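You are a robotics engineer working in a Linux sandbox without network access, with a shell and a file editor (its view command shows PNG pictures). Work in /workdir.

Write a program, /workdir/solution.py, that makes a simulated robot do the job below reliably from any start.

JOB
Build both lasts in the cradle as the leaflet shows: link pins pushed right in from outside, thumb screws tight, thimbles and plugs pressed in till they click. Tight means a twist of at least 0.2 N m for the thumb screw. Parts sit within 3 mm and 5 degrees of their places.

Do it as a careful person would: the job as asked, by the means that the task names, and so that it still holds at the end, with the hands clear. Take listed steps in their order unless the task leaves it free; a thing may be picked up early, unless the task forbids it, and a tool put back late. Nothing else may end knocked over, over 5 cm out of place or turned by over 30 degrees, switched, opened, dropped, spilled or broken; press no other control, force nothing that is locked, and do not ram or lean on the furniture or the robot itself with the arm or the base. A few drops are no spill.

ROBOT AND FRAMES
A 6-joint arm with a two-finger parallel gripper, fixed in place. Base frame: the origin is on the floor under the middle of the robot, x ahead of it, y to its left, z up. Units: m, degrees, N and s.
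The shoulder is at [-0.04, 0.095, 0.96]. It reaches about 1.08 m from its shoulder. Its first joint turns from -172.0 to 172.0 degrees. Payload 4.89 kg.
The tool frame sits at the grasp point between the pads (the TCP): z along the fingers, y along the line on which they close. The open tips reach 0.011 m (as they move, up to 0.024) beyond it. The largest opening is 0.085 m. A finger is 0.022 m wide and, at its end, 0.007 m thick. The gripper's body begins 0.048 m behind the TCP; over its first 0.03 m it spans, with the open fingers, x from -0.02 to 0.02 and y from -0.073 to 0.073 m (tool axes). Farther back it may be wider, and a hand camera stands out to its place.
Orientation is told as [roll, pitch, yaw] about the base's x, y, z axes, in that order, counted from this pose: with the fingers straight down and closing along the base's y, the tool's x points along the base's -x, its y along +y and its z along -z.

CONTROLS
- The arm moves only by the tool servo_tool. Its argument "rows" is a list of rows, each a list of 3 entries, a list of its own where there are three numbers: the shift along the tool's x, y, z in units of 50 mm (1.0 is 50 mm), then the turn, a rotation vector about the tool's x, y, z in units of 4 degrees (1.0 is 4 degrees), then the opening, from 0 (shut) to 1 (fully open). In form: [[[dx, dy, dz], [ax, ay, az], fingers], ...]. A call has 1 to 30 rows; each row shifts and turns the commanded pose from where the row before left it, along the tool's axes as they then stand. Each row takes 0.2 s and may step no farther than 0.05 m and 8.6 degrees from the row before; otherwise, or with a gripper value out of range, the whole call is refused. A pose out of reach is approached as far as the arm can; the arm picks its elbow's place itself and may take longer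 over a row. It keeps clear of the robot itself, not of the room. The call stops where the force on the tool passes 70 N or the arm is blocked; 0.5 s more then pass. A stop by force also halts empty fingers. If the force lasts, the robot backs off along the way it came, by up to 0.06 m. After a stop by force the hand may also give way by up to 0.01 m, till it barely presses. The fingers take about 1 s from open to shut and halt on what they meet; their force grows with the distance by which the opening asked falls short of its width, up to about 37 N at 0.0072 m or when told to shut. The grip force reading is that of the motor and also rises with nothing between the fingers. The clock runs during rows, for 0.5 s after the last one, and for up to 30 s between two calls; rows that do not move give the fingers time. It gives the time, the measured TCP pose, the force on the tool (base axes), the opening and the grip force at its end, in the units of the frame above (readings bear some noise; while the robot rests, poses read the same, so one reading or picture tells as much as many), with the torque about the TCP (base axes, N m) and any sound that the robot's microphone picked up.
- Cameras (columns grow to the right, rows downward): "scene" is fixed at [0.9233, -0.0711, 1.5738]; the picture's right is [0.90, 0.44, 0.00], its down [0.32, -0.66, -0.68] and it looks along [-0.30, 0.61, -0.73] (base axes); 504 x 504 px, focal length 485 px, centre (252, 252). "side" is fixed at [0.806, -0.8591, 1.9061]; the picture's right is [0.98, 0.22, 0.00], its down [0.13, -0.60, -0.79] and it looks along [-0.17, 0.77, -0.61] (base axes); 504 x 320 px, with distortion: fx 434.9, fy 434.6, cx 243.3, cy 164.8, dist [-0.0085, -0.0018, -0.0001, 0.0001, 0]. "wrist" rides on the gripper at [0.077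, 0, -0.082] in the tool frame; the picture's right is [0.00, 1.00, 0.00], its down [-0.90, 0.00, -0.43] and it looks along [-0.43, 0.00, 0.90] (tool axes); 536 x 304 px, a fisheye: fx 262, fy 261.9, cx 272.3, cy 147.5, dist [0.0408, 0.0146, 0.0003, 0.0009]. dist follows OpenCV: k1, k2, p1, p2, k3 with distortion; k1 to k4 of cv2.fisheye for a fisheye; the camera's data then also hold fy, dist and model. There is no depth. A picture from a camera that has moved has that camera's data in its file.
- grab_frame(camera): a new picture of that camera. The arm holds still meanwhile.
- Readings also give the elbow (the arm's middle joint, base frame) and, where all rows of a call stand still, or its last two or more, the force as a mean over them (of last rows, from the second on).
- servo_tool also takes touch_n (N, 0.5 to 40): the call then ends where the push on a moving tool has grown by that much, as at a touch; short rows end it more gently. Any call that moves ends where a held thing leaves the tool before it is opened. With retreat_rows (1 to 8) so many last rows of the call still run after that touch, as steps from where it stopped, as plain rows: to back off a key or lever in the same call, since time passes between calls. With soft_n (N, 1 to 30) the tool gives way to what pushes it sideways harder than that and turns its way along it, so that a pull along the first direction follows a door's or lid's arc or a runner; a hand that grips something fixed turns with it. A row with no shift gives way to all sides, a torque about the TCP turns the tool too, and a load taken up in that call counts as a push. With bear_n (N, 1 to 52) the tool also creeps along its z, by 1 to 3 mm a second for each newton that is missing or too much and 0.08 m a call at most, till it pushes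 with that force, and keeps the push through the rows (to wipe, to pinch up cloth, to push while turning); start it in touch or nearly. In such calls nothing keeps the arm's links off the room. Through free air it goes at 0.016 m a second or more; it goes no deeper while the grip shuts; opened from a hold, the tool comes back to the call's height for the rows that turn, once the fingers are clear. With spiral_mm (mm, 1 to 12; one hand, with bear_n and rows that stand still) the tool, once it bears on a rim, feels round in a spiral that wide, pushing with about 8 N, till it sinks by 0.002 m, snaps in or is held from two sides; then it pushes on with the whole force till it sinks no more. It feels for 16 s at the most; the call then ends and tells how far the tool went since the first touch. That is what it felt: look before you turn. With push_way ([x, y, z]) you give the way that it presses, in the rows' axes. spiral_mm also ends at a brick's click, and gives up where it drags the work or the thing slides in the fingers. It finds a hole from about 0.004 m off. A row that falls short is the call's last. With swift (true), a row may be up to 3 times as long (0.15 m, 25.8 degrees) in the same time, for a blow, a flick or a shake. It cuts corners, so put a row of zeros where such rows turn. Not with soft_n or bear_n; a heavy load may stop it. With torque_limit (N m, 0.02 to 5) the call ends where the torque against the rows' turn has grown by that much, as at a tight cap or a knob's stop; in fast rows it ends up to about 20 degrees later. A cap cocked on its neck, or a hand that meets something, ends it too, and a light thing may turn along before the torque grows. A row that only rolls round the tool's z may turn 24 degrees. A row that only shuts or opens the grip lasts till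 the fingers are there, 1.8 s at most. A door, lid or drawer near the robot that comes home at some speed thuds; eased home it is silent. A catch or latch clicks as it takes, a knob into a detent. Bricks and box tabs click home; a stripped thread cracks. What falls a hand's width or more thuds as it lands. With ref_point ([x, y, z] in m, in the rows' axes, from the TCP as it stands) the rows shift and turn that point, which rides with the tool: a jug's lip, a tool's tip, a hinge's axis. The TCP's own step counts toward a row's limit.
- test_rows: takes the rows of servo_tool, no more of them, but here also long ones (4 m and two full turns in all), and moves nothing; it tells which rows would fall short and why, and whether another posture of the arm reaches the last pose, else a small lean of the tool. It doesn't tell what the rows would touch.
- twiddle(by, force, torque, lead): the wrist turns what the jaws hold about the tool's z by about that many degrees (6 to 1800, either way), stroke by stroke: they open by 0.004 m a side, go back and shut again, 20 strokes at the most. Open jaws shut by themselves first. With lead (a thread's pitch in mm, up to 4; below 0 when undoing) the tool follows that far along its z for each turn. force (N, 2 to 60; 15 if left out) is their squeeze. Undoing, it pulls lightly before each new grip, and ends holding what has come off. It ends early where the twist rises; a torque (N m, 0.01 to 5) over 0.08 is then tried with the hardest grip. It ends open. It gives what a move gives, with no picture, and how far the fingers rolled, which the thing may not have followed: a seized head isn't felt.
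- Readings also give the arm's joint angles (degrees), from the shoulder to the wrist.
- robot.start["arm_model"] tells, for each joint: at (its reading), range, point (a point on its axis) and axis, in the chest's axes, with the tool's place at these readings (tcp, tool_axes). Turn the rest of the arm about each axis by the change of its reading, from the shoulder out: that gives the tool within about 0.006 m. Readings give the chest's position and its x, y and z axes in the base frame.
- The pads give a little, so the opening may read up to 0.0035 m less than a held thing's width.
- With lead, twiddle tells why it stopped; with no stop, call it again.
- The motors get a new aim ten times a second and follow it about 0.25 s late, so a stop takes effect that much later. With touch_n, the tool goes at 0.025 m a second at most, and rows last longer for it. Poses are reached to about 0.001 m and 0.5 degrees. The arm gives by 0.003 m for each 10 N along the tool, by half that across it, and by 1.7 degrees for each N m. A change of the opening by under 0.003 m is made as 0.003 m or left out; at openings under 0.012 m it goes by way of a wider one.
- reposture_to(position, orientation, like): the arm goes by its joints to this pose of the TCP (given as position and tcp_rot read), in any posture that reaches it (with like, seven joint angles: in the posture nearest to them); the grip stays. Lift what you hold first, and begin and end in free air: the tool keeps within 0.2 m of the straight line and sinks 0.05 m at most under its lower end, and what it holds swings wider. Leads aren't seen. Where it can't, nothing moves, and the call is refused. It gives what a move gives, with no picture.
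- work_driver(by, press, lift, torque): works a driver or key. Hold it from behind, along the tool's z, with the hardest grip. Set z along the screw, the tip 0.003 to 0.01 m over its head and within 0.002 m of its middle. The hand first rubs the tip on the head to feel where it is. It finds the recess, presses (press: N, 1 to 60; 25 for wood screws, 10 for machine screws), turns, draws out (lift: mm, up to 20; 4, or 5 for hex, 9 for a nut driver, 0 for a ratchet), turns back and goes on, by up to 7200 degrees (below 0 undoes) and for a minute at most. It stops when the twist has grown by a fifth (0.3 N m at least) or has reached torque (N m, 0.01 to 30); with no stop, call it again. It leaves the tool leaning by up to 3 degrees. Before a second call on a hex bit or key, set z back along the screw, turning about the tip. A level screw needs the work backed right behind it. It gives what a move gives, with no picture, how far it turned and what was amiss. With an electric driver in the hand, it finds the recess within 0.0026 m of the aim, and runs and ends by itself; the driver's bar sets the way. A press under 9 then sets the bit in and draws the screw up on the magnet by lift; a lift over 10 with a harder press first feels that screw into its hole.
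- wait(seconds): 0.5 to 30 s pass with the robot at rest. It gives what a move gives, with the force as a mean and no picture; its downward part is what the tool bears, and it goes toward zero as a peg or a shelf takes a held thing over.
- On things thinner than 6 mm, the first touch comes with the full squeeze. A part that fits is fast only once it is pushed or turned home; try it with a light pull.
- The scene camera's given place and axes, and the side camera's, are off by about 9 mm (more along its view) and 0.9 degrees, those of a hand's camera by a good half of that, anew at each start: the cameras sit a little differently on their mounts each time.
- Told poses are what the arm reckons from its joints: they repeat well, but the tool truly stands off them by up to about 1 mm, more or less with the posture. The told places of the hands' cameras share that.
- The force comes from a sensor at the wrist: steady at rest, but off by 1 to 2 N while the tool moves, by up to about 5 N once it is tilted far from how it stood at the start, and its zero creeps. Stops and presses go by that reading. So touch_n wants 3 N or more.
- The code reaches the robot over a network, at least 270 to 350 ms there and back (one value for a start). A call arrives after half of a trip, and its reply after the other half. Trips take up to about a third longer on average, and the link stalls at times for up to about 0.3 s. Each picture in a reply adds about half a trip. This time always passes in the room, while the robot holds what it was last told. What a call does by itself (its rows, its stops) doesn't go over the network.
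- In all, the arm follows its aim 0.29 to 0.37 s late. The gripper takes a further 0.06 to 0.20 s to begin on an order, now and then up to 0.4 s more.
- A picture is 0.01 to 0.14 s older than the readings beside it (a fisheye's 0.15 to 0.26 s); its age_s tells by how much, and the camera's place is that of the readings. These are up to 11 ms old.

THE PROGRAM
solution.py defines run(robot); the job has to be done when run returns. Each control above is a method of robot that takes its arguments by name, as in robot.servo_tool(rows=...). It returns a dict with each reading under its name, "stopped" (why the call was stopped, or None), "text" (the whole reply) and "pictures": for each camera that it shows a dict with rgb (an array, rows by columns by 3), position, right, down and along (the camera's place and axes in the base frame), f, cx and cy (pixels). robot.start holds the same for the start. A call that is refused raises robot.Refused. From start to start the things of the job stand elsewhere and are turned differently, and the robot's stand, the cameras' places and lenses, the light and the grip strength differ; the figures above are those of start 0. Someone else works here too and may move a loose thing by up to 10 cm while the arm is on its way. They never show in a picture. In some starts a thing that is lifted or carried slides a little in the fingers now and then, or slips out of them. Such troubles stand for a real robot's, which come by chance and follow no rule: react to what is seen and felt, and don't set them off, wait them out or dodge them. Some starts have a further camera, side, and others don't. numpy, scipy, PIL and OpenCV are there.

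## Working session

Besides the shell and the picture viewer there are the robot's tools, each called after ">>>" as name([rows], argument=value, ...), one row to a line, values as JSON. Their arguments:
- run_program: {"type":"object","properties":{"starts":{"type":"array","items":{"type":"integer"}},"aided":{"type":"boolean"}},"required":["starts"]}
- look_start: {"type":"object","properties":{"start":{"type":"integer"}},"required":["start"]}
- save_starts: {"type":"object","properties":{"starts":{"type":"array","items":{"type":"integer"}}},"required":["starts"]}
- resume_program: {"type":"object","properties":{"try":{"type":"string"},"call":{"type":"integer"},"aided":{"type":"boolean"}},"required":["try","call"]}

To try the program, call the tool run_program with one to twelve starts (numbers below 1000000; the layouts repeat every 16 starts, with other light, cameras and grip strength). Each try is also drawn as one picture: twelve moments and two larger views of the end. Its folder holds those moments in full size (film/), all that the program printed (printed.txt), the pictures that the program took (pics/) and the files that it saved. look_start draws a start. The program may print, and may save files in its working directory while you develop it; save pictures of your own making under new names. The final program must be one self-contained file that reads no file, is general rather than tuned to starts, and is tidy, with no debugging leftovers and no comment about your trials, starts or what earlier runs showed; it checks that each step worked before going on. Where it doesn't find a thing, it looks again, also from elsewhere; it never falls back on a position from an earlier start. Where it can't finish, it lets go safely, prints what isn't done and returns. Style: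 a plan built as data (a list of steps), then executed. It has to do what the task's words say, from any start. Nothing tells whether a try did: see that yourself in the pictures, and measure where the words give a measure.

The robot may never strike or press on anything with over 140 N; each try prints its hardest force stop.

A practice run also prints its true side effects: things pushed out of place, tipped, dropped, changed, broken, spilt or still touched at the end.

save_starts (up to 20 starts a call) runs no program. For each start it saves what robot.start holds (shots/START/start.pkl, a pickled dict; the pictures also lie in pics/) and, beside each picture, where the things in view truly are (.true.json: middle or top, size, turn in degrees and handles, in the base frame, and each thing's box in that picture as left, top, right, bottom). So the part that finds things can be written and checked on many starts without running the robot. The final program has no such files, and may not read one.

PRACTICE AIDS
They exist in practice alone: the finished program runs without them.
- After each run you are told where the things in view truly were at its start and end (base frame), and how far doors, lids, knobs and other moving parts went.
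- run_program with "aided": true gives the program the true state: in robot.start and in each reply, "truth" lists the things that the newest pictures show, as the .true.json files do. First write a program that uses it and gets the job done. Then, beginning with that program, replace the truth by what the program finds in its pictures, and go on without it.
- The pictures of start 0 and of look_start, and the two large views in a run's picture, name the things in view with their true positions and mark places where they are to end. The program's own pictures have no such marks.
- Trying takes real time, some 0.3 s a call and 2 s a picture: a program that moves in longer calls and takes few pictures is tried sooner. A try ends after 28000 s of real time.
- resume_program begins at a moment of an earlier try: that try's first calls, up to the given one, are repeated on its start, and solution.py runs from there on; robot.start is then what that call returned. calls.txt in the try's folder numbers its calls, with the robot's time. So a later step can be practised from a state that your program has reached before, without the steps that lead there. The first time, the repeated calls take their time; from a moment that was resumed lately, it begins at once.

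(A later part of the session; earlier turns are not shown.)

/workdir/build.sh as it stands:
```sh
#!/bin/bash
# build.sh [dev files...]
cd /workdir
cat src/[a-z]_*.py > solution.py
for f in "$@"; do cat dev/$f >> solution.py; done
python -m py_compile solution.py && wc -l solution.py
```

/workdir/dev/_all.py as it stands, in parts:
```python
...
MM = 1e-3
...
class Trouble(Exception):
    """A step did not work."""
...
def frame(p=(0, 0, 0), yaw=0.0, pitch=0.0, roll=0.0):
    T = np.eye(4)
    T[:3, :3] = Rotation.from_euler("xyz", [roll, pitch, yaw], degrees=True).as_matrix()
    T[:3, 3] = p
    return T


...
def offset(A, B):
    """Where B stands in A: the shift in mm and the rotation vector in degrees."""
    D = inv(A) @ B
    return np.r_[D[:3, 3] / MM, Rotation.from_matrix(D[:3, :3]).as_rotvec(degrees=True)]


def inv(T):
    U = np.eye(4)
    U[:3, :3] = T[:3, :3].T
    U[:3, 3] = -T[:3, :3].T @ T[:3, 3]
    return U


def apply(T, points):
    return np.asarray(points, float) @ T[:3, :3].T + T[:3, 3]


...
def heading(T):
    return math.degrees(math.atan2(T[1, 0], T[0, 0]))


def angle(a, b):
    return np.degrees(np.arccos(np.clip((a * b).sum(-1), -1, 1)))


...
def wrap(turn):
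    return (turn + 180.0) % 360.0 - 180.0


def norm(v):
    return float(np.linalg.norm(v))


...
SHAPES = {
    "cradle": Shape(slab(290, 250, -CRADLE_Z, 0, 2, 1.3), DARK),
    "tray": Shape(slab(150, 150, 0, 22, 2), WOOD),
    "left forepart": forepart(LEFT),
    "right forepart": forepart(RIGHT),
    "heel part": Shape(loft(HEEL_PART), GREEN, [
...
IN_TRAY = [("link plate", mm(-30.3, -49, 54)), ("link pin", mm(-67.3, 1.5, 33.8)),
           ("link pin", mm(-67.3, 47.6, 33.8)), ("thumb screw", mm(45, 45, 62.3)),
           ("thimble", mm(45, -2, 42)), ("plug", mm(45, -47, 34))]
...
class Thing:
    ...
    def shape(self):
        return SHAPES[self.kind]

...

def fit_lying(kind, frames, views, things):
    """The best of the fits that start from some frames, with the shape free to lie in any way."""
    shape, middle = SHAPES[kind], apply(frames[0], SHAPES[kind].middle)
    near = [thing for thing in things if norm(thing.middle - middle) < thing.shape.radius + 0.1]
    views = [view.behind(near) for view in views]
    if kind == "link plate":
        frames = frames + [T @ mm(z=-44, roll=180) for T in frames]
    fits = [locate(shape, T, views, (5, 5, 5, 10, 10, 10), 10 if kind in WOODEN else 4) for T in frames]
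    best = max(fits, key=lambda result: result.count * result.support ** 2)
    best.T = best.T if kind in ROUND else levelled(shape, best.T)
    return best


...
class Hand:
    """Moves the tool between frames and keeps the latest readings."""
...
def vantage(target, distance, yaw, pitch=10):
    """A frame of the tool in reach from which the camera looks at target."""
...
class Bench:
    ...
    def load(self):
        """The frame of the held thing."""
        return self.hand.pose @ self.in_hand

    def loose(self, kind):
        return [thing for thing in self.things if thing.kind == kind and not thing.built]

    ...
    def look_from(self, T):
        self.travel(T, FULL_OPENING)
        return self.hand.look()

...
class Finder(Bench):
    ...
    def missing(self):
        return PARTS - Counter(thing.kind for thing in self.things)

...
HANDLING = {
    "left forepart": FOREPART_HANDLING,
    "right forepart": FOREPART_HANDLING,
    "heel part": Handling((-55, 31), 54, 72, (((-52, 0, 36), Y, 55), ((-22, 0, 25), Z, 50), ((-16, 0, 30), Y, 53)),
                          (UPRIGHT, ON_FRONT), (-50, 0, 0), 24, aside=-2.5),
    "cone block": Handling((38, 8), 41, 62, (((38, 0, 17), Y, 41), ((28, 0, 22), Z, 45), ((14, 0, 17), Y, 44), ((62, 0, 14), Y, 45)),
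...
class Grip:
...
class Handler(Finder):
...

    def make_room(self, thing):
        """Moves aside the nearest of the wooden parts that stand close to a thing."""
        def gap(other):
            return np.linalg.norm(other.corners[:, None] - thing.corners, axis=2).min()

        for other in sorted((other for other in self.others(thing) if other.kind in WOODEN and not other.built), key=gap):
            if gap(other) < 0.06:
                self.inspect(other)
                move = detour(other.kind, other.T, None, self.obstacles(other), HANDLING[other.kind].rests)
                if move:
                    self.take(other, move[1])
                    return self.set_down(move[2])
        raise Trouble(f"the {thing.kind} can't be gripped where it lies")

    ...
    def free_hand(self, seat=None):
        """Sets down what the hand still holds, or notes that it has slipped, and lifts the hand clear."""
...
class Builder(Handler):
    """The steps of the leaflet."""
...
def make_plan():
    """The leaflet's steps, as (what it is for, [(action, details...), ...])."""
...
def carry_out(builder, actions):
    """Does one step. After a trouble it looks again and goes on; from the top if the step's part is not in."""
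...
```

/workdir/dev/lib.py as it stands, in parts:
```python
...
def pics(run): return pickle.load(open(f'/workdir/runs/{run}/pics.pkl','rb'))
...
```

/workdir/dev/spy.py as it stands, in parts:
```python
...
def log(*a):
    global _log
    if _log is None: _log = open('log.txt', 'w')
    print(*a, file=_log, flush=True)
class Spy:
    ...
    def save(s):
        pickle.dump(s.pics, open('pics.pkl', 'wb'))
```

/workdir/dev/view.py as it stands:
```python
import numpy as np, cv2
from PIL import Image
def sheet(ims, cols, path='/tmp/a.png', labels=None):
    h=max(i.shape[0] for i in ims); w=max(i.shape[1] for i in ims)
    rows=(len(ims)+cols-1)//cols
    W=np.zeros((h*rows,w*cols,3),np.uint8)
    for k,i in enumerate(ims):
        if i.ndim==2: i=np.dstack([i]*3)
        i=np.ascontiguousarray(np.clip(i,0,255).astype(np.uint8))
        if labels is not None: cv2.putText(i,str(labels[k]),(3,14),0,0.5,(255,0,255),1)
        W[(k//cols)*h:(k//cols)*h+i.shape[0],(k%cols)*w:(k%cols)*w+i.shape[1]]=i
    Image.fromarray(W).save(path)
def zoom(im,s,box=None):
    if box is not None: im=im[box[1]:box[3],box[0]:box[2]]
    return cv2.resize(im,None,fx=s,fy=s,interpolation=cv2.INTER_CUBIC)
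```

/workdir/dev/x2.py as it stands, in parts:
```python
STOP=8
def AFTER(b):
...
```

```bash
cd /workdir; cat src/h_job.py src/i_run.py; cat dev/t43.py dev/t44.py; cat dev/trace.py dev/spy.py dev/x2.py
```

```text
# ---------------------------------------------------------------- the job

FOREPART = {LEFT: "left forepart", RIGHT: "right forepart"}
TWIST = 0.35  # N m, for the thumb screws


class Builder(Handler):
    """The steps of the leaflet."""

    def __init__(self, hand):
        super().__init__(hand)
        self.bound_for = None

    def part(self, kind, side):
        kind = FOREPART[side] if kind == "forepart" else kind
        return next((thing for thing in self.things if thing.side == side and thing.kind == kind), None)

    def nominal(self, side):
        return self.cradle @ mm(JOINT_X, side * LAST_Y)

    def joint(self, side):
        """The frame in the middle of the link plate's slot."""
        rear, front = apply(self.part("heel part", side).T, (-0.029, 0, 0)), apply(self.part("forepart", side).T, (0.029, 0, 0))
        return frame((rear + front) / 2, math.degrees(math.atan2(*(front - rear)[1::-1])))

    def seat(self, kind, side, host):
        """Where a thing belongs, going by the parts that are in."""
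        if host is None:
            return self.nominal(side) @ mm(-0.5)
        base = self.joint(side) if host == "joint" else self.part(host, side).T
        if kind == "heel part":
            return self.nominal(side) @ mm(offset(self.nominal(side), base)[0] - 0.5)
        if kind == "link pin":
            x, y = (PIN_X, 40.5) if host == "forepart" else (-PIN_X, 39.5)
            return base @ mm(x, side * y, PIN_Z, yaw=-90 * side)
        return base @ {"link plate": mm(z=66), "cone block": mm(CONE_X, 0, SHELF_Z), "thumb screw": mm(SCREW_X, 0, 101),
                       "thimble": mm(THIMBLE_X, 0, 101), "plug": mm(PLUG_X, side * PLUG_Y, 51)}[kind]

    def measure(self, side, view):
        """Refines the frames of a last's forepart and heel part, and gives those that don't show where they were."""
        covers = [thing.corners for thing in self.things if thing.built and thing.kind not in ("heel part", *FOREPART.values())]
        if self.held:
            covers.append(apply(self.load, self.held.shape.corners))
        view, unseen = view.without(covers), []
        for part in filter(None, (self.part("forepart", side), self.part("heel part", side))):
            result = locate(part.shape, part.T, [view], (2, 2, 0, 0, 0, 1.5), 5)
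            if result.count > 20 and result.support > 0.4:
                part.T = result.T
            else:
                unseen.append(part)
        return unseen

    def look_at_last(self, side):
        target = self.nominal(side) @ mm(10, 0, SHELF_Z)
        self.travel(vantage(target[:3, 3], 0.17, heading(target), 15), 0.06)
        return self.measure(side, self.hand.look())

    def undo(self, thing, why):
        """Gives up a thing that has turned out not to be in its seat."""
        self.lose(thing, thing.T)
        raise Trouble(f"the {thing.kind} {why}")

    def build_in(self, kind, side, host=None):
        how, seat = HANDLING[kind], self.seat(kind, side, host)
        self.bound_for = seat
        turn = inv(seat) @ self.fetch(kind, side, seat)
        if not self.entered(kind, self.load, seat):
            hover = 52 if how.aside else how.lead + 6
            self.carry(seat @ mm(how.aside) @ frame(-np.array(how.way) * hover * MM) @ turn)
            view = self.hand.look()
            self.watch_load(view)
            if how.short:
                self.measure(side, view)
                seat = self.seat(kind, side, host)
        self.hand.clicks = 0
        self.put_in(seat @ turn)
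        thing = self.let_go(seat)
        thing.built, thing.side = True, side
        if kind in WOODEN and thing in self.look_at_last(side):
            self.undo(thing, "is not in its place")

    def square_up(self, side):
        """Straightens a last and brings it to the middle of its pegs, by pinching it at its joint."""
        hand = self.hand
        self.look_at_last(side)
        ahead = offset(self.nominal(side), self.joint(side))[0]
        tool = self.nominal(side) @ from_above(ahead, 44, 47)
        self.travel(shifted(tool, 0.03 * Z), 0.062)
        if hand.go(tool, step=0.003, touch_n=5):
            hand.grip(0.044)
            if abs(ahead) > 0.7:
                hand.shift(-ahead * MM * self.cradle[:3, 0], step=0.0005, touch_n=10)
            hand.grip(0.062)
        self.look_at_last(side)

    def tighten(self, side):
        hand, screw = self.hand, self.part("thumb screw", side)
        self.travel(screw.T @ from_above(0, 25, 26), 0.038)
        rolled = 0
        while rolled < 2400:
            down = min(rolled / 360 * THREAD_PITCH, 5)
            hand.go(screw.T @ from_above(0, 5 - down - 10, 26), opening=0.038, step=0.005)
            rolled += hand.twiddle(600, TWIST)
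            if hand.stopped:
                break
        if not hand.stopped or rolled < 1000:
            self.undo(screw, "does not take")

    def press(self, kind, side):
        """Presses a thing home with the shut finger tips."""
        hand, thing = self.hand, self.part(kind, side)
        top = thing.T @ from_above(0, 0, 0)
        self.travel(shifted(top, 0.03 * Z))
        hand.grip(0)
        for push in (28, 40):
            if hand.go(shifted(top, 0.004 * Z), step=0.002, touch_n=push):
                hand.shift(-0.019 * Z, step=0.001, touch_n=push)
            proud = (hand.pose[2, 3] - top[2, 3]) / MM
            hand.go(shifted(top, 0.03 * Z), step=0.01)
            if hand.clicks and abs(proud) < 3:
                return
        if abs(proud) > 1.5:
            self.undo(thing, "does not click in")

    def recover(self):
        """Frees the hand, and looks anew where everything is."""
        self.free_hand(self.bound_for)
        if self.cradle is not None:
            self.survey()
            for side in (LEFT, RIGHT):
                if self.part("forepart", side):
                    self.look_at_last(side)


# ---------------------------------------------------------------- the plan

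SIDES = {LEFT: "left", RIGHT: "right"}
ATTEMPTS = 5


def make_plan():
    """The leaflet's steps, as (what it is for, [(action, details...), ...])."""
    def for_both(text, actions):
        return [(text.format(name), actions(side)) for side, name in SIDES.items()]

    put, square = Builder.build_in, Builder.square_up
    plan = [("find the cradle", [(Builder.find_cradle,)]), ("find the parts", [(Builder.survey,)])]
    plan += for_both("set in the {} forepart", lambda side: [(put, FOREPART[side], side)])
    plan += for_both("set in the {} heel part", lambda side: [(put, "heel part", side, "forepart"), (square, side)])
    plan += for_both("put in the {} link plate", lambda side: [(put, "link plate", side, "joint"), (square, side)])
    plan += for_both("push in the {} front pin", lambda side: [(put, "link pin", side, "forepart"), (square, side)])
    plan += for_both("push in the {} rear pin", lambda side: [(put, "link pin", side, "heel part"), (square, side)])
    plan += for_both("set on the {} cone block", lambda side: [(put, "cone block", side, "joint")])
    plan += for_both("tighten the {} thumb screw", lambda side: [(put, "thumb screw", side, "forepart"), (Builder.tighten, side), (square, side)])
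    plan += for_both("press in the {} plug", lambda side: [(put, "plug", side, "forepart"), (Builder.press, "plug", side)])
    plan += for_both("press in the {} thimble", lambda side: [(put, "thimble", side, "heel part"), (Builder.press, "thimble", side)])
    return plan


def carry_out(builder, actions):
    """Does one step. After a trouble it looks again and goes on; from the top if the step's part is not in."""
    done, count = 0, sum(thing.built for thing in builder.things)
    for attempt in range(ATTEMPTS):
        try:
            if attempt:
                builder.recover()
            if sum(thing.built for thing in builder.things) == count:
                done = 0
            for action, *details in actions[done:]:
                action(builder, *details)
                done += 1
            return True
        except (Trouble, builder.hand.robot.Refused) as trouble:
            print(f"Trouble: {trouble}")
    return False


def run(robot):
    builder, plan = Builder(Hand(robot)), make_plan()
    while plan and carry_out(builder, plan[0][1]):
        plan.pop(0)
    for _ in range(2):
        with contextlib.suppress(Trouble, robot.Refused):
            builder.free_hand()
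            break
    print("Not done: " + "; ".join(text for text, _ in plan) if plan else "Both lasts are built.")
exec(open('lib.py').read())
# offline: plan from random fallen poses until a direct move exists
import sys
rng=np.random.default_rng(int(sys.argv[1]) if len(sys.argv)>1 else 0)
class H: pass
def world(run,n=None,step=None):
    fs=sorted(glob.glob(f'/workdir/runs/{run}/state_*.pkl'),key=lambda f:int(f.split('_')[-1][:-4]))
    s=[q for q in (pickle.load(open(f,'rb')) for f in fs) if q['index']==step][0]
    b=Builder(H()); b.cradle=s['cradle']; b.things=[Thing(d['kind'],d['T'],built=d['built'] and d['kind']!='cradle',side=d['side']) for d in s['things']]
    for t,d in zip(b.things,s['things']):
        if d['tray'][1] if isinstance(d['tray'],tuple) else None: t.tray=b.things[d['tray'][1]]; t.in_tray=[U for k,U in IN_TRAY if np.allclose(U,d['in_tray'])][0]
    b.things+=[Thing('peg',b.cradle@mm(x,y)) for x,y in PEGS]
    return b
ATT={'wood':[frame(roll=90),frame(roll=-90),frame(roll=113),frame(roll=-113),frame(roll=180),frame(roll=151),frame()],
 'link plate':[frame(),frame(roll=90),frame(roll=-90),frame(roll=180),frame(pitch=90)],'link pin':[frame(pitch=4.5)],
 'thumb screw':[frame(pitch=78),frame(),frame(roll=180)],'thimble':[frame(pitch=84),frame(),frame(roll=180)],'plug':[frame(pitch=90),frame(),frame(roll=180)]}
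STEPS=[('left forepart',2,None),('heel part',4,'forepart'),('link plate',8,'joint'),('link pin',10,'forepart'),('cone block',16,'joint'),('thumb screw',18,'forepart'),('plug',22,'forepart'),('thimble',26,'heel part')]
if __name__=='__main__':
  t0=time.time()
  for k in HANDLING: print(k,len(grips_of(k)),end='; ')
  print(round(time.time()-t0,1))
  for kind,step,host in STEPS:
    if len(sys.argv)>2 and kind not in sys.argv[2]: continue
    res=[]
    for trial in range(14):
        b=world(f'018_start{rng.choice([2,3,4,7,9,12,13])}',step=step); seat=b.seat(kind,1,host)
        t=max(b.loose(kind),key=lambda t:t.middle@b.cradle[:3,1]); home=t.T; room=b.obstacles(t); sh=t.shape
        A=ATT.get(kind,ATT['wood']); ai=trial%len(A)
        while True:
            U=frame(yaw=rng.uniform(0,360))@A[ai]@frame(-sh.middle); U=shifted(U,-Z*apply(U,sh.corners)[:,2].min())
            p=(rng.uniform(-.15,.1),rng.uniform(.07,.3),0); U=shifted(U,apply(b.top,p))
            hs=room.heights[room.chart.cells(apply(U,sh.skin))]
            if hs.max()<0.0085 and np.ptp(hs)<0.001: U=shifted(U,Z*hs.max()); break
        t0=time.time(); T=U; moves=''
        for _ in range(5):
            target=home if kind=='link pin' else seat
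            d=direct_move(kind,T,target,room); m=d or detour(kind,T,target,room,HANDLING[kind].rests)
            if not m: moves+='X(%d,%d)'%(p[0]*1e3,p[1]*1e3); break
            tw,g,goal=m; moves+=f"{'D' if d else 'd'}{angle((tw@g.T)[:3,2],-Z):.0f}/{angle((goal@g.T)[:3,2],-Z):.0f}w{g.width:.0f} "
            if d: break
            T=goal
        res.append(f'{ai}:{moves}{time.time()-t0:.0f}s')
    print(kind,' | '.join(res),flush=True)
exec(open('t43.py').read().split("if __name__")[0])
b=world('018_start2',step=16)
for kind,A in (('cone block',frame(roll=-90)),('cone block',frame(roll=113)),('heel part',frame(roll=90)),('heel part',frame(roll=117)),('link plate',frame(roll=90)),('thumb screw',frame(roll=180))):
    sh=SHAPES[kind]; room=b.obstacles(b.loose('cone block')[0])
    U=frame(yaw=10)@A@frame(-sh.middle); U=shifted(U,-Z*apply(U,sh.corners)[:,2].min()); U=shifted(U,apply(b.top,(0.03,0.22,0)))
    print(kind,Counter((g.width,g.usual) for g in grips_of(kind)))
    for lv,att in enumerate(HANDLING[kind].rests):
        G=list(itertools.islice(possible_grips(kind,U,att,room,False),40)); print(' level',lv,len(G))
        for tw,g in G[:9:3]:
            a=min(att,key=lambda U:(U@g.T)[2,2]); S=list(itertools.islice(free_spots(kind,tw,a,room),100))
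            print('   ',g.width,g.cost,round(angle((tw@g.T)[:3,2],-Z)),round(angle((a@g.T)[:3,2],-Z)),len(S),sum(room.admit(s@g.T,g.width,g.opening) for s in S))
# ---- tracing
import sys
NAMES = {'thimble':'steel thimble','plug':'size plug'}
CUR = {}
def _kind(shape): return next((k for k, s in SHAPES.items() if s is shape), '?')
def _truth_of(kind, middle):
    c = [t for t in (CUR['spy'].truth or []) if t['name'] == NAMES.get(kind, kind)]
    return min(c, key=lambda t: norm(np.array(t['centre'])-middle)) if c else None
_locate = locate
def locate(shape, T, views, *a, **k):
    r = _locate(shape, T, views, *a, **k)
    who = sys._getframe(1).f_code.co_name
    if who not in ('search',):
        b = CUR['b']; t = _truth_of(_kind(shape), apply(r.T, shape.middle))
        err = '' if t is None else 'err %s %.1f' % (((apply(r.T, shape.middle)-t['centre']) @ r.T[:3,:3]*1000).round(1), wrap(heading(r.T)-t['yaw']))
        log(f'  fit {who} {_kind(shape)} v={r.values.round(1)} s={r.support:.2f} n={r.count} e={r.error:.2f} at {offset(b.cradle, r.T)[[0,1,5]].round(1)} {err}')
    return r
_look = Hand.look
def look(self):
    v = _look(self); b = CUR['b']; d = CUR['spy'].pics[-1]
    d['who'] = sys._getframe(1).f_code.co_name
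    if b.held:
        d['held'] = b.held.kind; d['in_hand'] = b.in_hand
        m = apply(b.load, b.held.shape.middle); t = _truth_of(b.held.kind, m)
        if t: 
            e = (t['centre']-m) @ self.pose[:3,:3]*1000
            log(f"  HELD {b.held.kind} [{CUR['spy'].n}] truth-belief in tool {e.round(1)} tilt {t['tilt']}" + (' SLID' if norm(e) > 2.5 else ''))
    return v
Hand.look = look
_line_up = Handler.line_up
def line_up(self, T, way):
    _line_up(self, T, way); tip = np.array(HANDLING[self.held.kind].tip)*MM
    log('  lined', offset(T @ frame(tip), self.load @ frame(tip)).round(1))
Handler.line_up = line_up
_let_go = Handler.let_go
def let_go(self, T, *a, **k):
    log('  letgo', self.held.kind, offset(T, self.load).round(1)); _let_go(self, T, *a, **k)
Handler.let_go = let_go
_Trouble_init = Trouble.__init__
def _init(self, *a): log('TROUBLE', *a); _Trouble_init(self, *a)
Trouble.__init__ = _init
def snap(b, index):
    ix = lambda t: None if t is None else b.things.index(t)
    things = [{k: (('ref', ix(v)) if isinstance(v, Thing) else v) for k, v in vars(t).items()} for t in b.things]
    own = {k: (('ref', ix(v)) if isinstance(v, Thing) else v) for k, v in vars(b).items() if k not in ('hand', 'things')}
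    hand = {k: v for k, v in vars(b.hand).items() if k in ('white', 'mount', 'aim', 'asked', 'clicks')}
    pickle.dump(dict(index=index, things=things, own=own, hand=hand, white=b.hand.white, mount=b.hand.mount, cradle=b.cradle), open(f"state_{CUR['spy'].n}.pkl", 'wb'))
def restore(b, path):
    s = pickle.load(open(path, 'rb'))
    b.things = [Thing(d['kind'], d['T']) for d in s['things']]
    de = lambda v: b.things[v[1]] if isinstance(v, tuple) and len(v) == 2 and isinstance(v[0], str) and v[0] == 'ref' else v
    for t, d in zip(b.things, s['things']): vars(t).update({k: de(v) for k, v in d.items()})
    vars(b).update({k: de(v) for k, v in s['own'].items()}); vars(b.hand).update(s['hand'])
    return s['index']
def report(b):
    for t in CUR['spy'].truth or []:
        p = apply(inv(b.cradle), t['centre'])*1000
        if abs(p[0]) < 150 and abs(p[1]) < 130: log('  TRUTH', t['name'], p.round(1), 'yaw', round(wrap(t['yaw']-heading(b.cradle))), 'tilt', t['tilt'])
def run(robot):
    first = RESUME[1] if RESUME else 0
    spy = Spy(robot, first); b = Builder(Hand(spy)); CUR.update(spy=spy, b=b)
    plan = make_plan(); start = restore(b, f'/workdir/runs/{RESUME[0]}/state_{first}.pkl') if RESUME else 0
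    def traced(i, step):
        def action(b, *d):
            log(f"== STEP {i} [{spy.n}] {step[0].__name__} {d}"); snap(b, i); spy.save(); return step[0](b, *d)
        action.__name__ = step[0].__name__
        return (action,) + tuple(step[1:])
    try:
        carry_out(b, [traced(i, s) for i, s in enumerate(plan)][start:STOP])
        if AFTER: AFTER(b)
        if b.cradle is not None and STOP is None:
            b.look_from(vantage(apply(b.cradle, (0, 0, 0.03)), 0.28, heading(b.cradle), 15)); log('== END'); report(b)
    except Exception: log(traceback.format_exc()); print(traceback.format_exc()[-300:])
    finally: spy.save()
RESUME = STOP = AFTER = None
# ---------------------------------------------------------------- DEV HARNESS
import pickle, time, traceback
np.set_printoptions(precision=2, suppress=True, linewidth=200)
_log = None
def log(*a):
    global _log
    if _log is None: _log = open('log.txt', 'w')
    print(*a, file=_log, flush=True)
class Spy:
    def __init__(s, robot, first=0, verbose=True):
        s.r = robot; s.start = robot.start; s.Refused = robot.Refused; s.n = first; s.pics = []; s.verbose = verbose; s.truth = robot.start.get('truth'); s.tag = ''
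        s.last = robot.start
    def __getattr__(s, name):
        f = getattr(s.r, name)
        def call(**kw):
            rep = f(**kw); s.n += 1
            if rep.get('truth'): s.truth = rep['truth']
            if name == 'grab_frame':
                d = dict(rep['pictures'][kw['camera']]); d.update(n=s.n, camera=kw['camera'], tag=s.tag, truth=rep.get('truth'), tcp=s.last['position'], tcp_rot=s.last['tcp_rot'], opening=s.last['opening'])
                s.pics.append(d)
                if s.verbose: log(f'   [{s.n}] picture {len(s.pics)-1}')
            elif name != 'test_rows':
                s.last = rep
                if s.verbose:
                    opts = {k: (np.round(v, 2).tolist() if not isinstance(v, bool) else v) for k, v in kw.items() if k != 'rows'}
                    extra = ' / '.join(l for l in rep['text'].splitlines() if l and l.split(':')[0] not in ('time_s','position','tcp_rot','force','moment','opening','grip_force','joint angles','elbow','chest position','chest axes',"joints allow a turn about the tool's z of"))
                    log(f"   [{s.n}] {rep['time_s']:.0f}s {name[:5]} {len(kw.get('rows', []))} {opts or ''} p={np.round(np.array(rep['position'])*1000,1).tolist()} r={rep['tcp_rot']} F={rep['force']} M={rep['moment']} o={rep['opening']*1000:.1f} g={rep['grip_force']} {extra}")
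            return rep
        return call
    def save(s):
        pickle.dump(s.pics, open('pics.pkl', 'wb'))
STOP=8
def AFTER(b):
    h=b.hand; spy=CUR['spy']; rng=np.random.default_rng(int(abs(b.cradle[0,3])*1e5))
    cases=[]
    kinds=['link plate','link pin','thumb screw','thimble','plug']
    order=[(k,1) for k in kinds]+[(k,-1) for k in kinds]+[('cone block',1),('cone block',-1)]
    places={1:[(-20,95,65),(30,110,25),(-70,95,30),(60,175,20),(-90,165,30)], -1:[(-20,-95,65),(30,-75,70),(-70,-110,30),(60,-175,20),(-90,-165,30)]}
    for s in places: rng.shuffle(places[s])
    for kind,side in order:
        try:
            b.fetch(kind,side,b.nominal(side)@mm(0,0,100))
        except Trouble as e:
            h.grip(0.04); h.go(b.raised(h.aim)); continue
        t=b.held
        x,y,z=places[side].pop() if kind!='cone block' else (-10,side*rng.uniform(75,100),75)
        T=b.cradle@mm(x,y,0,yaw=rng.uniform(-40,40),pitch=rng.uniform(-12,12))@frame(-t.shape.middle)
        tool=T@inv(b.in_hand)
        low=min(apply(T,t.shape.corners)[:,2].min(),apply(tool,box((-11,11),(-20,20),(24,)))[:,2].min())
        tool=shifted(tool,Z*(b.cradle[2,3]+z*MM-low))
        for _ in range(30):
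            if b.clear(tool,0.05,but=[t],margin=6): break
            tool=shifted(tool,0.004*Z)
        b.travel(tool); m=apply(b.load,t.shape.middle); b.held=None
        h.grip(HANDLING[kind].opening*MM); h.go(b.raised(h.aim),opening=0.085); b.things.remove(t)
        b.look_from(vantage(m*(1,1,0)+Z*0.76,0.3,heading(b.cradle),10)); first=spy.n
        tr=_truth_of(kind,m); c=np.array(tr['centre']); log('DROPPED',kind,(x,y,z),'->',(apply(inv(b.cradle),c)*1000).round(),tr['tilt'])
        ns=[]
        for yaw,pitch in ((0,25),(0,-15),(65,-15),(125,-10),(-65,-15),(-125,-10)):
            T=b.raised(vantage(c,0.22,heading(b.cradle)+yaw,pitch))
            if not in_reach(T) or apply(inv(b.cradle),T[:3,3]+T[:3,:3]@CAMERA_AT)[0]>0.2: continue
            b.look_from(T); ns.append(spy.n)
        cases.append(dict(kind=kind,first=first,ns=ns,drop=m,truth=_truth_of(kind,c),things=[(q.kind,q.T.copy(),q.built) for q in b.things]))
        pickle.dump(cases,open('cases.pkl','wb')); spy.save()
```

```bash
cd /workdir; cat > dev/trace.py <<'EOF'
# ---- tracing
import sys
NAMES = {'thimble':'steel thimble','plug':'size plug'}
CUR = {}
def _kind(shape): return next((k for k, s in SHAPES.items() if s is shape), '?')
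def _truth_of(kind, middle):
    c = [t for t in (CUR['spy'].truth or []) if t['name'] == NAMES.get(kind, kind)]
    return min(c, key=lambda t: norm(np.array(t['centre'])-middle)) if c else None
def _c(p): return (apply(inv(CUR['b'].cradle), p)*1000).round().astype(int).tolist()
def _err(kind, T):
    m = apply(T, SHAPES[kind].middle); t = _truth_of(kind, m)
    return '' if t is None else 'err %s %.1f tilt %s' % (((m-t['centre']) @ T[:3,:3]*1000).round(1), wrap(heading(T)-t['yaw']), t['tilt'])
_locate = locate
def locate(shape, T, views, *a, **k):
    r = _locate(shape, T, views, *a, **k)
    who = sys._getframe(1).f_code.co_name
    if who not in ('search', '<listcomp>', 'fit_lying'):
        log(f"  fit {who} {_kind(shape)} v={r.values.round(1)} s={r.support:.2f} n={r.count} e={r.error:.2f} at {offset(CUR['b'].cradle, r.T)[[0,1,5]].round(1)} {_err(_kind(shape), r.T)}")
    return r
_fit_lying = fit_lying
def fit_lying(kind, *a, **k):
    r = _fit_lying(kind, *a, **k)
    log(f"  LYING {kind} s={r.support:.2f} n={r.count} at {_c(apply(r.T, SHAPES[kind].middle))} z-axis {r.T[:3,2].round(2)} {_err(kind, r.T)}")
    return r
_guesses = guesses
def guesses(kind, point, views, things, turns):
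    t0 = time.process_time(); r = _guesses(kind, point, views, things, turns)
    log(f"  guess {kind} near {_c(point)} views {len(views)} best {r[0][0]:.2f} at {_c(apply(r[0][1], SHAPES[kind].middle))} {time.process_time()-t0:.0f}s")
    return r
_look = Hand.look
def look(self):
    v = _look(self); b = CUR['b']; d = CUR['spy'].pics[-1]
    d['who'] = sys._getframe(1).f_code.co_name
    if b.held:
        d['held'] = b.held.kind; d['in_hand'] = b.in_hand
        m = apply(b.load, b.held.shape.middle); t = _truth_of(b.held.kind, m)
        if t: 
            e = (t['centre']-m) @ self.pose[:3,:3]*1000
            log(f"  HELD {b.held.kind} [{CUR['spy'].n}] truth-belief in tool {e.round(1)} tilt {t['tilt']}" + (' SLID' if norm(e) > 2.5 else ''))
    return v
Hand.look = look
def _wrap(cls, name, before=None, after=None):
    f = getattr(cls, name)
    def g(self, *a, **k):
        if before: before(self, *a, **k)
        r = f(self, *a, **k)
        if after: after(self, *a, **k)
        return r
    g.__name__ = name
    setattr(cls, name, g)
def _lined(self, T, way):
    tip = np.array(HANDLING[self.held.kind].tip)*MM
    log('  lined', offset(T @ frame(tip), self.load @ frame(tip)).round(1))
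_wrap(Handler, 'line_up', after=_lined)
_wrap(Handler, 'let_go', before=lambda s, T: log('  letgo', s.held.kind, offset(T, s.load).round(1), 'at', _c(apply(T, s.held.shape.middle))))
_wrap(Handler, 'take', before=lambda s, t, g: log(f"  TAKE {t.kind} at {_c(t.middle)} w={g.width} cost={g.cost:.0f} lean={angle((t.T@g.T)[:3,2],-Z):.0f} {_err(t.kind, t.T)}"))
_wrap(Finder, 'survey', before=lambda s: log('  SURVEY', CUR['spy'].n, dict(s.missing()) if s.loose('tray') else ''))
_wrap(Handler, 'make_room', before=lambda s, t: log('  MAKE ROOM', t.kind))
_Trouble_init = Trouble.__init__
def _init(self, *a): log('TROUBLE', f"[{CUR['spy'].n}]", *a); _Trouble_init(self, *a)
Trouble.__init__ = _init
def snap(b, index):
    ix = lambda t: b.things.index(t) if t in b.things else None
    things = [{k: (('ref', ix(v)) if isinstance(v, Thing) else v) for k, v in vars(t).items()} for t in b.things]
    own = {k: (('ref', ix(v)) if isinstance(v, Thing) else vars(v) if isinstance(v, Grip) else v) for k, v in vars(b).items() if k not in ('hand', 'things')}
    hand = {k: v for k, v in vars(b.hand).items() if k in ('white', 'mount', 'aim', 'asked', 'clicks')}
    pickle.dump(dict(index=index, things=things, own=own, hand=hand, white=b.hand.white, mount=b.hand.mount, cradle=b.cradle), open(f"state_{CUR['spy'].n}.pkl", 'wb'))
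def restore(b, path):
    s = pickle.load(open(path, 'rb'))
    b.things = [Thing(d['kind'], d['T']) for d in s['things']]
    de = lambda v: b.things[v[1]] if isinstance(v, tuple) and len(v) == 2 and isinstance(v[0], str) and v[0] == 'ref' else v
    for t, d in zip(b.things, s['things']):
        vars(t).update({k: de(v) for k, v in d.items()})
        if t.in_tray is not None: t.in_tray = [U for k, U in IN_TRAY if np.allclose(U, t.in_tray)][0]
    vars(b).update({k: de(v) for k, v in s['own'].items()}); vars(b.hand).update(s['hand'])
    if b.grip: b.grip = Grip(**b.grip)
    return s['index']
def report(b):
    for t in CUR['spy'].truth or []:
        p = apply(inv(b.cradle), t['centre'])*1000
        if abs(p[0]) < 150 and abs(p[1]) < 130: log('  TRUTH', t['name'], p.round(1), 'yaw', round(wrap(t['yaw']-heading(b.cradle))), 'tilt', t['tilt'])
def run(robot):
    first = RESUME[1] if RESUME else 0
    spy = Spy(robot, first); b = Builder(Hand(spy)); CUR.update(spy=spy, b=b)
    plan = make_plan(); start = restore(b, f'/workdir/runs/{RESUME[0]}/state_{first}.pkl') if RESUME else 0
    try:
        if BEFORE: BEFORE(b)
        for i, (text, actions) in list(enumerate(plan))[start:STOP]:
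            log(f"== STEP {i} [{spy.n}] {text}"); snap(b, i); spy.save(); CUR['step'] = i
            if not carry_out(b, actions):
                print('NOT DONE', text); log('== GAVE UP'); break
        b.free_hand()
        if AFTER: AFTER(b)
        if b.cradle is not None and STOP is None:
            b.look_from(vantage(apply(b.cradle, (0, 0, 0.03)), 0.28, heading(b.cradle), 15)); log('== END'); report(b)
    except Exception: log(traceback.format_exc()); print(traceback.format_exc()[-400:])
    finally: spy.save()
RESUME = STOP = AFTER = BEFORE = None
EOF
./build.sh spy.py trace.py; cat dev/lib.py; ls runs | tail -5; df -h /workdir | tail -1
```

```text
1848 solution.py
import glob as _g
exec(compile(''.join(open(f).read() for f in sorted(_g.glob('/workdir/src/[a-z]_*.py'))),'/workdir/dev/_all.py','exec'))
open('/workdir/dev/_all.py','w').write(''.join(open(f).read() for f in sorted(_g.glob('/workdir/src/[a-z]_*.py'))))
import pickle, time, glob
from view import *
np.set_printoptions(precision=2,suppress=True,linewidth=200)
def draw(view,items,k=3,box=None,gain=1.0):
    im=np.ascontiguousarray(np.clip(zoom(view.rgb*gain,k),0,255).astype(np.uint8))
    for shape,T in items:
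        eye=apply(inv(T),view.T[:3,3])
        for c,col in ((shape.outline(eye),(255,0,0)),(shape.rims(eye),(255,255,0))):
            if len(c[0]):
                uv=view.project(apply(T,c[0]))
                for p,ok in zip(uv,view.shows(uv)): cv2.circle(im,tuple(np.round((p+.5)*k-.5).astype(int)),1,col if ok else (0,0,255),-1)
    return im if box is None else im[int(box[1]*k):int(box[3]*k),int(box[0]*k):int(box[2]*k)]
def mkview(d, white=(1,1,1), mount=np.eye(4), margin=1.5):
    r=d['tcp_rot']; T=frame(d['tcp'],r[2],r[1],r[0])@FINGERS_DOWN; v=View({**d,'position':apply(T,CAMERA_AT)},white,mount); v.tool=T
    if margin is None: return v
    v=v.without(apply(v.tool,box(*r)) for r in finger_boxes(d['opening'],margin))
    return v
def pose_of(kind,T): return np.r_[apply(T,SHAPES[kind].middle)*1000,heading(T)]
def pics(run): return pickle.load(open(f'/workdir/runs/{run}/pics.pkl','rb'))
def state(run,n=None):
    fs=sorted(glob.glob(f'/workdir/runs/{run}/state_*.pkl'),key=lambda f:int(f.split('_')[-1][:-4]))
    return pickle.load(open(fs[-1] if n is None else f'/workdir/runs/{run}/state_{n}.pkl','rb'))
019_start0
020_start2
020_start3
020_start4
020_start7
/dev/vda        252G  3.2G   78G   4% /
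```

>>> run_program(starts=[2], aided=true)

```text
start 2: the program ran to its end; ended at 1214 s after 372 calls; force stops 0; side effects: none; picture: runs/021_start2/film.png
truly, at the start (base frame, m): left forepart middle [0.522, 0.71, 0.768], turned 58.0 degrees; heel part middle [0.391, 0.596, 0.787], turned 43.0 degrees; cone block middle [0.496, 0.856, 0.763], turned 45.0 degrees; link plate middle [0.257, 0.643, 0.772], turned 43.0 degrees; link pin middle [0.186, 0.709, 0.774], turned -47.0 degrees; link pin middle [0.218, 0.675, 0.774], turned -47.0 degrees; right forepart middle [0.77, 0.374, 0.768], turned 38.0 degrees; heel part middle [0.395, 0.443, 0.787], turned 157.0 degrees; cone block middle [0.919, 0.336, 0.763], turned 56.0 degrees; link plate middle [0.822, 0.114, 0.772], turned 43.0 degrees; link pin middle [0.751, 0.181, 0.774], turned -47.0 degrees; link pin middle [0.782, 0.147, 0.774], turned -47.0 degrees; thumb screw middle [0.248, 0.762, 0.774], turned -47.0 degrees; steel thimble middle [0.28, 0.728, 0.764], turned -47.0 degrees; size plug middle [0.311, 0.695, 0.763], turned -47.0 degrees; thumb screw middle [0.813, 0.234, 0.774], turned -47.0 degrees
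truly, at the end (base frame, m): left forepart middle [0.598, 0.576, 0.776], turned 45.0 degrees; heel part middle [0.509, 0.489, 0.795], turned 45.0 degrees; cone block middle [0.554, 0.532, 0.82], turned 46.0 degrees; link plate middle [0.543, 0.523, 0.792], turned 45.0 degrees; link pin middle [0.548, 0.544, 0.783], turned -135.0 degrees; link pin middle [0.523, 0.518, 0.783], turned -135.0 degrees; right forepart middle [0.681, 0.492, 0.776], turned 46.0 degrees; heel part middle [0.594, 0.404, 0.795], turned 44.0 degrees; cone block middle [0.638, 0.447, 0.82], turned 46.0 degrees; link plate middle [0.629, 0.438, 0.792], turned 45.0 degrees; link pin middle [0.624, 0.416, 0.783], turned 46.0 degrees; link pin middle [0.651, 0.441, 0.783], turned 47.0 degrees; thumb screw middle [0.577, 0.556, 0.82], turned -67.0 degrees; steel thimble middle [0.5, 0.48, 0.831], turned -49.0 degrees; size plug middle [0.62, 0.596, 0.788], turned -45.0 degrees; thumb screw middle [0.661, 0.47, 0.82], turned -69.0 degrees
```

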